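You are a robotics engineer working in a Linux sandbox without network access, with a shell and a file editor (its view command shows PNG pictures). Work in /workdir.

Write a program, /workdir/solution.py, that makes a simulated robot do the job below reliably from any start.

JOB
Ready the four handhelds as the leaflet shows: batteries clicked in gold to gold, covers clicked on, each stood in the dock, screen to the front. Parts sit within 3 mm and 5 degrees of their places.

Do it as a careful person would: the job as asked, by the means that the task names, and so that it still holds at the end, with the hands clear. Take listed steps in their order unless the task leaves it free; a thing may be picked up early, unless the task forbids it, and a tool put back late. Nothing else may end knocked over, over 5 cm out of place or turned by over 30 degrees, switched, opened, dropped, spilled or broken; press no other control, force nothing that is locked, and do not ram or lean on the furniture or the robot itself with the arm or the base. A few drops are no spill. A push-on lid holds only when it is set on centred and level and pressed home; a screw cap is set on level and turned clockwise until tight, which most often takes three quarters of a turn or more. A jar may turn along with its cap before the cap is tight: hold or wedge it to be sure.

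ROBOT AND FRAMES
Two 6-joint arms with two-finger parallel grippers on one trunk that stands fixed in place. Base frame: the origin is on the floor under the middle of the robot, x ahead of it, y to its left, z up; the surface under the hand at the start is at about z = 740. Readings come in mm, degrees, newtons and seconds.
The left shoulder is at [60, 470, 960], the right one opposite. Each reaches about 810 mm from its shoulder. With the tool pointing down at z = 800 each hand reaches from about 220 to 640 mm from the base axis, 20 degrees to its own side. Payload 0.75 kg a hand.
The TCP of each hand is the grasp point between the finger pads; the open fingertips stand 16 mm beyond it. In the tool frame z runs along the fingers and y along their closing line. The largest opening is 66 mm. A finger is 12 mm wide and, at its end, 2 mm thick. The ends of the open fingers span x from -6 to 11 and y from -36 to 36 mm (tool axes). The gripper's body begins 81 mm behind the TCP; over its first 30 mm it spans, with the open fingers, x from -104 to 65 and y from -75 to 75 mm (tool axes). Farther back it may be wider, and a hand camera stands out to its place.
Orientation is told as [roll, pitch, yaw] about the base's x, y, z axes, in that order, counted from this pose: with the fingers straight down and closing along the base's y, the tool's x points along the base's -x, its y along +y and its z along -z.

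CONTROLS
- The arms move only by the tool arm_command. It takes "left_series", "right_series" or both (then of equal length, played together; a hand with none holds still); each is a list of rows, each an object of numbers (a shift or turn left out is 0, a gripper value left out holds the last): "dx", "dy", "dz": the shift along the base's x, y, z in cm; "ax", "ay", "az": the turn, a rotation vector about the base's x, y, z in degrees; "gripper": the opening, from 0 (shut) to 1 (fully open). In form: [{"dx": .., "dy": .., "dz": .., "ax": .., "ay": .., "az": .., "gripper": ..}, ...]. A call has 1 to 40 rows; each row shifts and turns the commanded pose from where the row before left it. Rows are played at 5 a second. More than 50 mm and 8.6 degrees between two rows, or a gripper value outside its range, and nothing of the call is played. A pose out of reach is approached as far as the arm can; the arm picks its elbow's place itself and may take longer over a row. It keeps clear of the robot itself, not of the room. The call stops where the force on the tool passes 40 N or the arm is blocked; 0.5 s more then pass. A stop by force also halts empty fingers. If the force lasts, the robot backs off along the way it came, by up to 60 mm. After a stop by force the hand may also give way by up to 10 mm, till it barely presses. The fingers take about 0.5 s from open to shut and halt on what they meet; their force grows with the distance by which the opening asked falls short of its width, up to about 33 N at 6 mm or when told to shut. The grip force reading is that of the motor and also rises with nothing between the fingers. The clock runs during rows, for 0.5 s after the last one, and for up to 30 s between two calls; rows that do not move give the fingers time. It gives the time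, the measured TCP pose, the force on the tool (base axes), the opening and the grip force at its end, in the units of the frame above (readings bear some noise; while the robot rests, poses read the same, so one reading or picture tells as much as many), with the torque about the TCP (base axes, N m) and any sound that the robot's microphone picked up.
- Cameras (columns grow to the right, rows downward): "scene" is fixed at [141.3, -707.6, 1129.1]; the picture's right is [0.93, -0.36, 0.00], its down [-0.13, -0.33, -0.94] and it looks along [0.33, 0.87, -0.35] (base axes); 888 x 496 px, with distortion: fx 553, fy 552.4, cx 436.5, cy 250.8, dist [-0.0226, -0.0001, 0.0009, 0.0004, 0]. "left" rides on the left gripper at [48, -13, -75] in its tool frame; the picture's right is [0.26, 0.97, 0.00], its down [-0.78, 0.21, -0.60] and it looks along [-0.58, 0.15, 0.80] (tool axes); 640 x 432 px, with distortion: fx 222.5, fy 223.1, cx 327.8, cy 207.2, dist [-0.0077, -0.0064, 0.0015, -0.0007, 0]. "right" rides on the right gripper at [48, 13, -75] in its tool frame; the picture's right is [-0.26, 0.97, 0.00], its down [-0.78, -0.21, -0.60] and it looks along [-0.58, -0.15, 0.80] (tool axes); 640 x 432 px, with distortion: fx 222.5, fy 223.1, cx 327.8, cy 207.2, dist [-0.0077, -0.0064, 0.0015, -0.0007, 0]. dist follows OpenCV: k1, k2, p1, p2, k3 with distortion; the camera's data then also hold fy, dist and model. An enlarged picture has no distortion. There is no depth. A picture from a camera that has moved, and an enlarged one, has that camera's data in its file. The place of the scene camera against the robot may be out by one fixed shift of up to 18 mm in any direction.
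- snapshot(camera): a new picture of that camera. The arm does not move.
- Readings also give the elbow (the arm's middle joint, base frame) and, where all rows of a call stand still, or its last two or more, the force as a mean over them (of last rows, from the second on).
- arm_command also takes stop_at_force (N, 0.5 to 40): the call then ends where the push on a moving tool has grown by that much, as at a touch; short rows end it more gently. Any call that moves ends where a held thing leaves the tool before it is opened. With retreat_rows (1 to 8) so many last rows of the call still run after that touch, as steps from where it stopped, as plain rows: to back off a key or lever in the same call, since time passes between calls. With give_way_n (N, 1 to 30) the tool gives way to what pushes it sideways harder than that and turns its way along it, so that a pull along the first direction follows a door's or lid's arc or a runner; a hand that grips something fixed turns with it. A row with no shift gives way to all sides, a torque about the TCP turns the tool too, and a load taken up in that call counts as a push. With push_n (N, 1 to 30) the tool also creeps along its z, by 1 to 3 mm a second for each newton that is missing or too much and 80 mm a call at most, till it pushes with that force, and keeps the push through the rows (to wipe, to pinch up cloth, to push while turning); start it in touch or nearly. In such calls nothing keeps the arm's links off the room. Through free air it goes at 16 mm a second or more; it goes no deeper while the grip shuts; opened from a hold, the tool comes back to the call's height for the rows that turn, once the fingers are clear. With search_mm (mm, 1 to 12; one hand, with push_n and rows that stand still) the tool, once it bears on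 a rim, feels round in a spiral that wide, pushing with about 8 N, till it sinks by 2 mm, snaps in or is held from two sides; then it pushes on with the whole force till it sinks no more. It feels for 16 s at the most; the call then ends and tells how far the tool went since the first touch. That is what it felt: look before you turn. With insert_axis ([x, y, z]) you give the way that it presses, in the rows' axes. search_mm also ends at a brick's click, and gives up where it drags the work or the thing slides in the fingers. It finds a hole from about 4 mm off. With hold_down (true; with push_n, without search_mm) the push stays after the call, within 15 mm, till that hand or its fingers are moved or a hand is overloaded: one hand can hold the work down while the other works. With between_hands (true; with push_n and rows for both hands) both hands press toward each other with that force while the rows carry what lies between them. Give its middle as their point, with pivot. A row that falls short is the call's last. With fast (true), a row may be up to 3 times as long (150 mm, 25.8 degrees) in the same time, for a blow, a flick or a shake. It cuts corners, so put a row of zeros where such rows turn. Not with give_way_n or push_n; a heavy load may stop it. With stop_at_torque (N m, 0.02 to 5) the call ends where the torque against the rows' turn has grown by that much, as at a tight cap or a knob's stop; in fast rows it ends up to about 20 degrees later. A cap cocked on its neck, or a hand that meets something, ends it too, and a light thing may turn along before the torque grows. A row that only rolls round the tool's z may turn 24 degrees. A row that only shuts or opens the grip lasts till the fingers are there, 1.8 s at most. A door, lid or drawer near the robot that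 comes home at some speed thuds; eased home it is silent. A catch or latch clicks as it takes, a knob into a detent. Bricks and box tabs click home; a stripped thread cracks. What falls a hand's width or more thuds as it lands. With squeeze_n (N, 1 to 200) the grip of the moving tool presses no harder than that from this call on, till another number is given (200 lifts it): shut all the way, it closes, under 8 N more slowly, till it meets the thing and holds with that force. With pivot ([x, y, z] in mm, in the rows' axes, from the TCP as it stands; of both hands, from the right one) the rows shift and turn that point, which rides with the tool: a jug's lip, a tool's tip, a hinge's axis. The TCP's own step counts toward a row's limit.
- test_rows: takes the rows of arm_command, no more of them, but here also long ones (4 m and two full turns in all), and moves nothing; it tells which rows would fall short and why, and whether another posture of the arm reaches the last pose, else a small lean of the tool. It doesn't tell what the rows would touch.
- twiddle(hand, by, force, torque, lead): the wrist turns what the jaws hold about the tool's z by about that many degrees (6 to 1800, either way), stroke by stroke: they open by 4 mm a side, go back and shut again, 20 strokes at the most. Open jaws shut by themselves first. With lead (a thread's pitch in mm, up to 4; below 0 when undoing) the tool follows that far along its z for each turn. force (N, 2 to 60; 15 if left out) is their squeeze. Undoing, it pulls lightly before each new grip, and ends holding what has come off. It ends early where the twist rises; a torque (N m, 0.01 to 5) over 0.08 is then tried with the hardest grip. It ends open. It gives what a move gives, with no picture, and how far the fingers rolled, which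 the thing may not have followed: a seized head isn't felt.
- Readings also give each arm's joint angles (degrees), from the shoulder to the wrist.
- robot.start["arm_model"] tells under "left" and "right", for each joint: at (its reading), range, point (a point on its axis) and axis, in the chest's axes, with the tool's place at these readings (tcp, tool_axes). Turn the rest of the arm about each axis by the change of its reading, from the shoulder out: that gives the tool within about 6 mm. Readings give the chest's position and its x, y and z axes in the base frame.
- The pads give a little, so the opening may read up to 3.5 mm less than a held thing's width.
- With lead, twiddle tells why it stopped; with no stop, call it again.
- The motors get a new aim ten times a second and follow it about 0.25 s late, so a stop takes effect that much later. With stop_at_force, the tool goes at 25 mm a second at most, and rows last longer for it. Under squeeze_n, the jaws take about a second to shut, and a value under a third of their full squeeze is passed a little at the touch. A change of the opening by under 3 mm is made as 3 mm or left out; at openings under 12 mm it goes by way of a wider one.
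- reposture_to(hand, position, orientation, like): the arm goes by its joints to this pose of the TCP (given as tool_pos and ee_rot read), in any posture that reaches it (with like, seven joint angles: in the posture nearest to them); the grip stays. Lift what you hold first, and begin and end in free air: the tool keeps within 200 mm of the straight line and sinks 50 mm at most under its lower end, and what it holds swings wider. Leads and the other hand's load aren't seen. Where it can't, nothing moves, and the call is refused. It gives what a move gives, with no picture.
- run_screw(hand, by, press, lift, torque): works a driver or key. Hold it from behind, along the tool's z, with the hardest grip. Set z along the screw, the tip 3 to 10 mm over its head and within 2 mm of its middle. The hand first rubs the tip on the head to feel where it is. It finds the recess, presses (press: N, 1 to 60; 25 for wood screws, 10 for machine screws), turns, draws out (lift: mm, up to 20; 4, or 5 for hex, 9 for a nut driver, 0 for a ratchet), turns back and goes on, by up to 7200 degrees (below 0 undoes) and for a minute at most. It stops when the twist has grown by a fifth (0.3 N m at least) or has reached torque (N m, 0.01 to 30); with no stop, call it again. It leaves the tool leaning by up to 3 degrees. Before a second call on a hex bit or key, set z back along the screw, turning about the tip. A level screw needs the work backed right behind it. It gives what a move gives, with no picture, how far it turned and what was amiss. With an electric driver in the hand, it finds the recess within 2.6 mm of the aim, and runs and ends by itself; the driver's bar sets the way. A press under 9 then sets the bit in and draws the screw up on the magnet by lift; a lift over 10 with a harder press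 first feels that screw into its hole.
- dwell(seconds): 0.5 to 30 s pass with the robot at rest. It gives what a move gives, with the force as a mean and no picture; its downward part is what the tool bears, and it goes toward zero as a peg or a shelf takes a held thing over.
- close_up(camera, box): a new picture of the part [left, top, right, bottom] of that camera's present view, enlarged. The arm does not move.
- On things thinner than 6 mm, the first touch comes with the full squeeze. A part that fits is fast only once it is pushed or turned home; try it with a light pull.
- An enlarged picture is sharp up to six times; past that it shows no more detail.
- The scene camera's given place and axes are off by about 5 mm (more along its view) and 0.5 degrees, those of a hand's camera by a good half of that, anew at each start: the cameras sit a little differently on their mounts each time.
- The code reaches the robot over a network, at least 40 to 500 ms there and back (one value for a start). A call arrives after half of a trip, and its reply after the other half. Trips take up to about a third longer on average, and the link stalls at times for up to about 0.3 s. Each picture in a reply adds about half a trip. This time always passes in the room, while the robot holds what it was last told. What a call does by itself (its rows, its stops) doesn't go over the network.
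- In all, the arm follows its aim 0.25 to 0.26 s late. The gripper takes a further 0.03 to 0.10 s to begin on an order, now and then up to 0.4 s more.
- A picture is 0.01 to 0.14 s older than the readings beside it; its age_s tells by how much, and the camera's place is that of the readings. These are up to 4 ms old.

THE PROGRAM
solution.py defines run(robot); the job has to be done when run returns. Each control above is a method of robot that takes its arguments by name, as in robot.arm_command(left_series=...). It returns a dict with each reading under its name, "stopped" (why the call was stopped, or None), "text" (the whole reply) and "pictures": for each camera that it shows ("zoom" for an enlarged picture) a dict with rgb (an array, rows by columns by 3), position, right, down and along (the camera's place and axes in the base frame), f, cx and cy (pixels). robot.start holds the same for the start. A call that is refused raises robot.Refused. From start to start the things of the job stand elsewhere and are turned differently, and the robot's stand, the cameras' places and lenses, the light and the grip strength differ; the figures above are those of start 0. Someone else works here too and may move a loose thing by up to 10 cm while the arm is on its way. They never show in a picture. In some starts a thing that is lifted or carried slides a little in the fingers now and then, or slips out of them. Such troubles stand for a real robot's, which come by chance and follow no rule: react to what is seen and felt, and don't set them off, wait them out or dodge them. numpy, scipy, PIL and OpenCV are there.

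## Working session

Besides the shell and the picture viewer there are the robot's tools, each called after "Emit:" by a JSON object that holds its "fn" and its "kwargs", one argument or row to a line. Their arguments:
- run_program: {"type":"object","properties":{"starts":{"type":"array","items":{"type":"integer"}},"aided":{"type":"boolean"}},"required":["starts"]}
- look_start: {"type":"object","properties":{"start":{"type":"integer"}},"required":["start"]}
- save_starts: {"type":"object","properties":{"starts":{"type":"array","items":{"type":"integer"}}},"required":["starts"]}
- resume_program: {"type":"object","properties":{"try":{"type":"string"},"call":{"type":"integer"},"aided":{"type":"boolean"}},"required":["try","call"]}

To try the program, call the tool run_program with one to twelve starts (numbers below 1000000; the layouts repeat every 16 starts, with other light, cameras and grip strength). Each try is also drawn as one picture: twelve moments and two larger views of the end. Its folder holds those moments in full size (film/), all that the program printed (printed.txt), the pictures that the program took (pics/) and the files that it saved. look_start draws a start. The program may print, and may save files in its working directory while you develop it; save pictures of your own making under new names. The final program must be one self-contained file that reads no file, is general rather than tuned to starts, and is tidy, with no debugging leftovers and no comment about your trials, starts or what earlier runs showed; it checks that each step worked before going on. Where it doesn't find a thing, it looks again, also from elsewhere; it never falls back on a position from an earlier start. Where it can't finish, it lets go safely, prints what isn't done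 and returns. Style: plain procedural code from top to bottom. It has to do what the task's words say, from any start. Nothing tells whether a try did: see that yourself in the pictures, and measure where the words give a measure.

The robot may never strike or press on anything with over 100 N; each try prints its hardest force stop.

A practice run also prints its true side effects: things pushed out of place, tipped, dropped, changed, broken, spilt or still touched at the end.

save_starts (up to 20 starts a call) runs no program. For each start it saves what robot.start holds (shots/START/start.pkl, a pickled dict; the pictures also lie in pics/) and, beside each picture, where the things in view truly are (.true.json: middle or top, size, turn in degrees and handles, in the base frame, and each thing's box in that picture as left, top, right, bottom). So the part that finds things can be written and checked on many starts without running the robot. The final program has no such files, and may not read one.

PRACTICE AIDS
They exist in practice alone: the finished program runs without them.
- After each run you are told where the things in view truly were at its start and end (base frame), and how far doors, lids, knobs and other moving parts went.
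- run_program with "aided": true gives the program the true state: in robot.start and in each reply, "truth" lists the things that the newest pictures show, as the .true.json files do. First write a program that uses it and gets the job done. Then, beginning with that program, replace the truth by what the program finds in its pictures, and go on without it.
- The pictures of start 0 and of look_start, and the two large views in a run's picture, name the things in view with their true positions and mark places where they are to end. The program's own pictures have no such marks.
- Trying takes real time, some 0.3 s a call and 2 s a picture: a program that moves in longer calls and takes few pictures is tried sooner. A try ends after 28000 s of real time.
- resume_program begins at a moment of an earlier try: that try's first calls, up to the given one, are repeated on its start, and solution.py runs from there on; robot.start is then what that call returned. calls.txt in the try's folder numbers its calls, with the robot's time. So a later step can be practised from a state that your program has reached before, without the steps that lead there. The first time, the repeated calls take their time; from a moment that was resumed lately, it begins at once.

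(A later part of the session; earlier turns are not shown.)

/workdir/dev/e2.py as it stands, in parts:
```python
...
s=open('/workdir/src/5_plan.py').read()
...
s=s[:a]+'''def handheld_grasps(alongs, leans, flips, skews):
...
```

Emit:
{"fn": "run_program", "kwargs": {
  "starts": [400,401,402,403,404,405,406,407]
}}

```text
start 400: the program ran to its end; ended at 1037 s after 921 calls; force stops 0; side effects: none; picture: runs/054_start400/film.png
truly, at the start (base frame, mm): charging dock middle [588.0, 170.0, 771.0], turned 107.0 degrees; handheld middle [389.0, 276.0, 750.0], turned -90.0 degrees; handheld middle [365.0, 189.0, 750.0], turned -98.0 degrees; handheld middle [373.0, 78.0, 750.0], turned -81.0 degrees; handheld middle [351.0, -26.0, 750.0], turned -80.0 degrees; battery middle [681.0, 438.0, 747.0], turned -147.0 degrees; battery cover middle [340.0, -123.0, 746.0], turned 48.0 degrees; battery middle [568.0, 600.0, 747.0], turned 7.0 degrees; battery cover middle [356.0, -265.0, 746.0], turned -53.0 degrees; battery middle [402.0, 398.0, 747.0], turned -84.0 degrees; battery cover middle [504.0, -151.0, 746.0], turned -159.0 degrees; battery middle [356.0, 622.0, 747.0], turned 168.0 degrees; battery cover middle [598.0, -190.0, 746.0], turned -91.0 degrees
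truly, at the end (base frame, mm): charging dock middle [588.0, 170.0, 771.0], turned 107.0 degrees; handheld middle [533.0, 291.0, 838.0], turned -73.0 degrees; handheld middle [560.0, 207.0, 838.0], turned -73.0 degrees; handheld middle [587.0, 123.0, 838.0], turned -73.0 degrees; handheld middle [613.0, 39.0, 838.0], turned -73.0 degrees; battery middle [574.0, 119.0, 841.0], turned -72.0 degrees; battery cover middle [517.0, 286.0, 840.0], turned -73.0 degrees; battery cover middle [544.0, 201.0, 840.0], turned 107.0 degrees; battery middle [548.0, 203.0, 841.0], turned -73.0 degrees; battery cover middle [596.0, 34.0, 840.0], turned 107.0 degrees; battery middle [521.0, 287.0, 841.0], turned -73.0 degrees; battery cover middle [570.0, 118.0, 840.0], turned 108.0 degrees

start 401: the program ran to its end; ended at 1181 s after 922 calls; force stops 0; side effects: none; picture: runs/054_start401/film.png
truly, at the start (base frame, mm): charging dock middle [492.0, -13.0, 771.0], turned -98.0 degrees; handheld middle [283.0, 168.0, 750.0], turned -82.0 degrees; handheld middle [268.0, 69.0, 750.0], turned -97.0 degrees; handheld middle [267.0, -26.0, 750.0], turned -99.0 degrees; handheld middle [310.0, -139.0, 750.0], turned -91.0 degrees; battery middle [468.0, 310.0, 747.0], turned -147.0 degrees; battery cover middle [229.0, -252.0, 746.0], turned -73.0 degrees; battery middle [244.0, 254.0, 747.0], turned 115.0 degrees; battery cover middle [252.0, -338.0, 746.0], turned -74.0 degrees; battery middle [284.0, 331.0, 747.0], turned 124.0 degrees; battery cover middle [348.0, -226.0, 746.0], turned -89.0 degrees; battery middle [274.0, 429.0, 747.0], turned -49.0 degrees; battery cover middle [487.0, -328.0, 746.0], turned 40.0 degrees; leaflet middle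 [731.0, 87.0, 873.0], turned -78.0 degrees
truly, at the end (base frame, mm): charging dock middle [492.0, -13.0, 771.0], turned -98.0 degrees; handheld middle [489.0, -146.0, 838.0], turned 82.0 degrees; handheld middle [501.0, -59.0, 838.0], turned 82.0 degrees; handheld middle [513.0, 29.0, 838.0], turned 82.0 degrees; handheld middle [524.0, 116.0, 838.0], turned 82.0 degrees; battery middle [526.0, 27.0, 841.0], turned 82.0 degrees; battery middle [502.0, -147.0, 841.0], turned 82.0 degrees; battery cover middle [506.0, -148.0, 840.0], turned -98.0 degrees; battery middle [538.0, 114.0, 841.0], turned 82.0 degrees; battery cover middle [542.0, 114.0, 840.0], turned -98.0 degrees; battery middle [514.0, -61.0, 841.0], turned 82.0 degrees; battery cover middle [518.0, -62.0, 840.0], turned 82.0 degrees

start 402: the program ran to its end; ended at 1329 s after 1009 calls; force stops 0; side effects: none; picture: runs/054_start402/film.png
truly, at the start (base frame, mm): charging dock middle [557.0, 74.0, 771.0], turned -105.0 degrees; handheld middle [312.0, 230.0, 750.0], turned -82.0 degrees; handheld middle [296.0, 121.0, 750.0], turned -97.0 degrees; handheld middle [316.0, 12.0, 750.0], turned -88.0 degrees; handheld middle [313.0, -87.0, 750.0], turned -75.0 degrees; battery middle [335.0, 373.0, 747.0], turned -39.0 degrees; battery cover middle [298.0, -198.0, 746.0], turned 151.0 degrees; battery middle [454.0, 377.0, 747.0], turned -169.0 degrees; battery cover middle [415.0, -373.0, 746.0], turned -97.0 degrees; battery middle [546.0, 374.0, 747.0], turned 61.0 degrees; battery cover middle [532.0, -185.0, 746.0], turned -54.0 degrees; battery middle [374.0, 520.0, 747.0], turned 91.0 degrees; battery cover middle [392.0, -266.0, 746.0], turned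 -100.0 degrees
truly, at the end (base frame, mm): charging dock middle [557.0, 74.0, 771.0], turned -105.0 degrees; handheld middle [537.0, -58.0, 838.0], turned 75.0 degrees; handheld middle [606.0, 197.0, 838.0], turned 75.0 degrees; handheld middle [560.0, 28.0, 838.0], turned 75.0 degrees; handheld middle [583.0, 111.0, 838.0], turned 75.0 degrees; battery middle [549.0, -62.0, 841.0], turned 75.0 degrees; battery cover middle [623.0, 193.0, 840.0], turned 75.0 degrees; battery middle [619.0, 194.0, 841.0], turned 75.0 degrees; battery middle [596.0, 108.0, 841.0], turned 75.0 degrees; battery cover middle [577.0, 23.0, 840.0], turned 75.0 degrees; battery middle [573.0, 24.0, 841.0], turned 75.0 degrees; battery cover middle [553.0, -63.0, 840.0], turned -105.0 degrees

start 403: the program ran to its end; ended at 1415 s after 1134 calls; force stops 0; side effects: none; picture: runs/054_start403/film.png
truly, at the start (base frame, mm): charging dock middle [534.0, -3.0, 771.0], turned -93.0 degrees; handheld middle [306.0, 141.0, 750.0], turned -61.0 degrees; handheld middle [339.0, 21.0, 750.0], turned -96.0 degrees; handheld middle [322.0, -69.0, 750.0], turned -87.0 degrees; handheld middle [354.0, -158.0, 750.0], turned 87.0 degrees; battery middle [283.0, 270.0, 747.0], turned 81.0 degrees; battery cover middle [269.0, -293.0, 746.0], turned 106.0 degrees; battery middle [345.0, 492.0, 747.0], turned -159.0 degrees; battery cover middle [340.0, -395.0, 746.0], turned -75.0 degrees; battery middle [559.0, 463.0, 747.0], turned 93.0 degrees; battery cover middle [522.0, -251.0, 746.0], turned -77.0 degrees; battery middle [429.0, 273.0, 747.0], turned 137.0 degrees; battery cover middle [431.0, -325.0, 746.0], turned -84.0 degrees
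truly, at the end (base frame, mm): charging dock middle [534.0, -3.0, 771.0], turned -93.0 degrees; handheld middle [541.0, -137.0, 838.0], turned 87.0 degrees; handheld middle [547.0, -49.0, 838.0], turned 87.0 degrees; handheld middle [557.0, 128.0, 838.0], turned 87.0 degrees; handheld middle [552.0, 40.0, 838.0], turned 87.0 degrees; battery middle [560.0, -49.0, 841.0], turned 87.0 degrees; battery cover middle [564.0, -50.0, 840.0], turned 87.0 degrees; battery middle [570.0, 127.0, 841.0], turned 87.0 degrees; battery cover middle [569.0, 39.0, 840.0], turned -93.0 degrees; battery cover middle [559.0, -138.0, 840.0], turned -93.0 degrees; battery middle [555.0, -138.0, 841.0], turned 87.0 degrees; battery cover middle [575.0, 127.0, 840.0], turned -93.0 degrees
Looking the table over again: the handheld is not where it was.

start 404: the program ran to its end; ended at 1203 s after 990 calls; force stops 0; side effects: none; picture: runs/054_start404/film.png
truly, at the start (base frame, mm): charging dock middle [507.0, 63.0, 771.0], turned -77.0 degrees; handheld middle [291.0, 213.0, 750.0], turned -91.0 degrees; handheld middle [277.0, 121.0, 750.0], turned -83.0 degrees; handheld middle [291.0, 37.0, 750.0], turned -88.0 degrees; handheld middle [281.0, -106.0, 750.0], turned -86.0 degrees; battery middle [285.0, 326.0, 747.0], turned -128.0 degrees; battery cover middle [273.0, -211.0, 746.0], turned -87.0 degrees; battery middle [463.0, 433.0, 747.0], turned -112.0 degrees; battery cover middle [397.0, -365.0, 746.0], turned -116.0 degrees; battery middle [512.0, 310.0, 747.0], turned 67.0 degrees; battery cover middle [414.0, -188.0, 746.0], turned -113.0 degrees; battery middle [244.0, 508.0, 747.0], turned 144.0 degrees; battery cover middle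 [389.0, -285.0, 746.0], turned -90.0 degrees
truly, at the end (base frame, mm): charging dock middle [507.0, 63.0, 771.0], turned -77.0 degrees; handheld middle [531.0, 23.0, 838.0], turned 103.0 degrees; handheld middle [492.0, 195.0, 838.0], turned 103.0 degrees; handheld middle [551.0, -63.0, 838.0], turned 103.0 degrees; handheld middle [511.0, 109.0, 838.0], turned 103.0 degrees; battery middle [564.0, -60.0, 841.0], turned 103.0 degrees; battery middle [544.0, 26.0, 841.0], turned 103.0 degrees; battery middle [504.0, 198.0, 841.0], turned 103.0 degrees; battery cover middle [528.0, 113.0, 840.0], turned -77.0 degrees; battery middle [524.0, 112.0, 841.0], turned 103.0 degrees; battery cover middle [508.0, 199.0, 840.0], turned -77.0 degrees

start 405: the program ran to its end; ended at 1518 s after 1156 calls; force stops 0; side effects: none; picture: runs/054_start405/film.png
truly, at the start (base frame, mm): charging dock middle [560.0, 0.0, 771.0], turned -86.0 degrees; handheld middle [359.0, 168.0, 750.0], turned -88.0 degrees; handheld middle [304.0, 86.0, 750.0], turned -86.0 degrees; handheld middle [313.0, -15.0, 750.0], turned -106.0 degrees; handheld middle [320.0, -112.0, 750.0], turned -94.0 degrees; battery middle [407.0, 264.0, 747.0], turned -5.0 degrees; battery cover middle [278.0, -249.0, 746.0], turned -70.0 degrees; battery middle [544.0, 346.0, 747.0], turned -151.0 degrees; battery cover middle [335.0, -364.0, 746.0], turned -99.0 degrees; battery middle [289.0, 343.0, 747.0], turned 77.0 degrees; battery cover middle [432.0, -207.0, 746.0], turned -164.0 degrees; battery middle [391.0, 497.0, 747.0], turned -179.0 degrees; battery cover middle [434.0, -355.0, 746.0], turned -75.0 degrees
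truly, at the end (base frame, mm): charging dock middle [560.0, 0.0, 771.0], turned -86.0 degrees; handheld middle [586.0, -131.0, 838.0], turned 94.0 degrees; handheld middle [579.0, -44.0, 838.0], turned 94.0 degrees; handheld middle [572.0, 44.0, 838.0], turned 94.0 degrees; handheld middle [565.0, 133.0, 838.0], turned 94.0 degrees; battery middle [599.0, -130.0, 841.0], turned 94.0 degrees; battery cover middle [582.0, 134.0, 840.0], turned 94.0 degrees; battery middle [585.0, 45.0, 841.0], turned 94.0 degrees; battery cover middle [589.0, 46.0, 840.0], turned -86.0 degrees; battery middle [578.0, 134.0, 841.0], turned 94.0 degrees; battery cover middle [603.0, -130.0, 840.0], turned -86.0 degrees; battery middle [592.0, -43.0, 841.0], turned 94.0 degrees; battery cover middle [596.0, -42.0, 840.0], turned 94.0 degrees
Looking the table over again: the left hand was stopped: stopped in row 11 (left hand): the held thing left the tool; the commanded pose is now the measured one.
Looking the table over again: the left hand was stopped: stopped in row 8 (left hand): the held thing left the tool; the commanded pose is now the measured one.

start 406: the program ran to its end; ended at 1491 s after 977 calls; force stops 0; side effects: none; picture: runs/054_start406/film.png
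truly, at the start (base frame, mm): charging dock middle [544.0, 43.0, 771.0], turned -103.0 degrees; handheld middle [329.0, 202.0, 750.0], turned -112.0 degrees; handheld middle [305.0, 56.0, 750.0], turned -89.0 degrees; handheld middle [348.0, -35.0, 750.0], turned -91.0 degrees; handheld middle [346.0, -112.0, 750.0], turned -91.0 degrees; battery middle [256.0, 326.0, 747.0], turned 13.0 degrees; battery cover middle [283.0, -225.0, 746.0], turned 94.0 degrees; battery middle [421.0, 497.0, 747.0], turned -75.0 degrees; battery cover middle [312.0, -324.0, 746.0], turned -75.0 degrees; battery middle [633.0, 302.0, 747.0], turned 84.0 degrees; battery cover middle [377.0, -218.0, 746.0], turned -94.0 degrees; battery middle [369.0, 329.0, 747.0], turned -180.0 degrees; battery cover middle [478.0, -209.0, 746.0], turned -56.0 degrees
truly, at the end (base frame, mm): charging dock middle [544.0, 43.0, 771.0], turned -103.0 degrees; handheld middle [529.0, -89.0, 838.0], turned 77.0 degrees; handheld middle [549.0, -3.0, 838.0], turned 77.0 degrees; handheld middle [569.0, 83.0, 838.0], turned 77.0 degrees; handheld middle [590.0, 169.0, 838.0], turned 77.0 degrees; battery middle [582.0, 80.0, 841.0], turned 77.0 degrees; battery cover middle [566.0, -7.0, 840.0], turned 77.0 degrees; battery middle [562.0, -6.0, 841.0], turned 77.0 degrees; battery cover middle [586.0, 79.0, 840.0], turned -103.0 degrees; battery middle [542.0, -92.0, 841.0], turned 77.0 degrees; battery cover middle [606.0, 165.0, 840.0], turned -103.0 degrees; battery middle [602.0, 166.0, 841.0], turned 77.0 degrees; battery cover middle [546.0, -93.0, 840.0], turned -103.0 degrees
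Looking the table over again: the battery is not where it was.

start 407: the program ran to its end; ended at 1551 s after 1060 calls; force stops 0; side effects: none; picture: runs/054_start407/film.png
truly, at the start (base frame, mm): charging dock middle [536.0, 6.0, 771.0], turned -103.0 degrees; handheld middle [299.0, 143.0, 750.0], turned -85.0 degrees; handheld middle [325.0, 11.0, 750.0], turned -95.0 degrees; handheld middle [317.0, -70.0, 750.0], turned -90.0 degrees; handheld middle [328.0, -156.0, 750.0], turned -96.0 degrees; battery middle [526.0, 388.0, 747.0], turned -149.0 degrees; battery cover middle [300.0, -296.0, 746.0], turned -99.0 degrees; battery middle [299.0, 361.0, 747.0], turned 27.0 degrees; battery cover middle [316.0, -422.0, 746.0], turned -63.0 degrees; battery middle [438.0, 264.0, 747.0], turned 129.0 degrees; battery cover middle [560.0, -255.0, 746.0], turned -96.0 degrees; battery middle [322.0, 213.0, 747.0], turned 83.0 degrees; battery cover middle [555.0, -391.0, 746.0], turned -91.0 degrees
truly, at the end (base frame, mm): charging dock middle [536.0, 6.0, 771.0], turned -103.0 degrees; handheld middle [521.0, -126.0, 838.0], turned 77.0 degrees; handheld middle [541.0, -40.0, 838.0], turned 77.0 degrees; handheld middle [580.0, 132.0, 838.0], turned 77.0 degrees; handheld middle [560.0, 46.0, 838.0], turned 77.0 degrees; battery cover middle [597.0, 128.0, 840.0], turned -103.0 degrees; battery middle [593.0, 129.0, 841.0], turned 77.0 degrees; battery cover middle [537.0, -130.0, 840.0], turned -103.0 degrees; battery middle [573.0, 43.0, 841.0], turned 77.0 degrees; battery middle [533.0, -129.0, 841.0], turned 77.0 degrees
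Looking the table over again: the left hand was stopped: stopped in row 15 (left hand): the held thing left the tool; the commanded pose is now the measured one.
```

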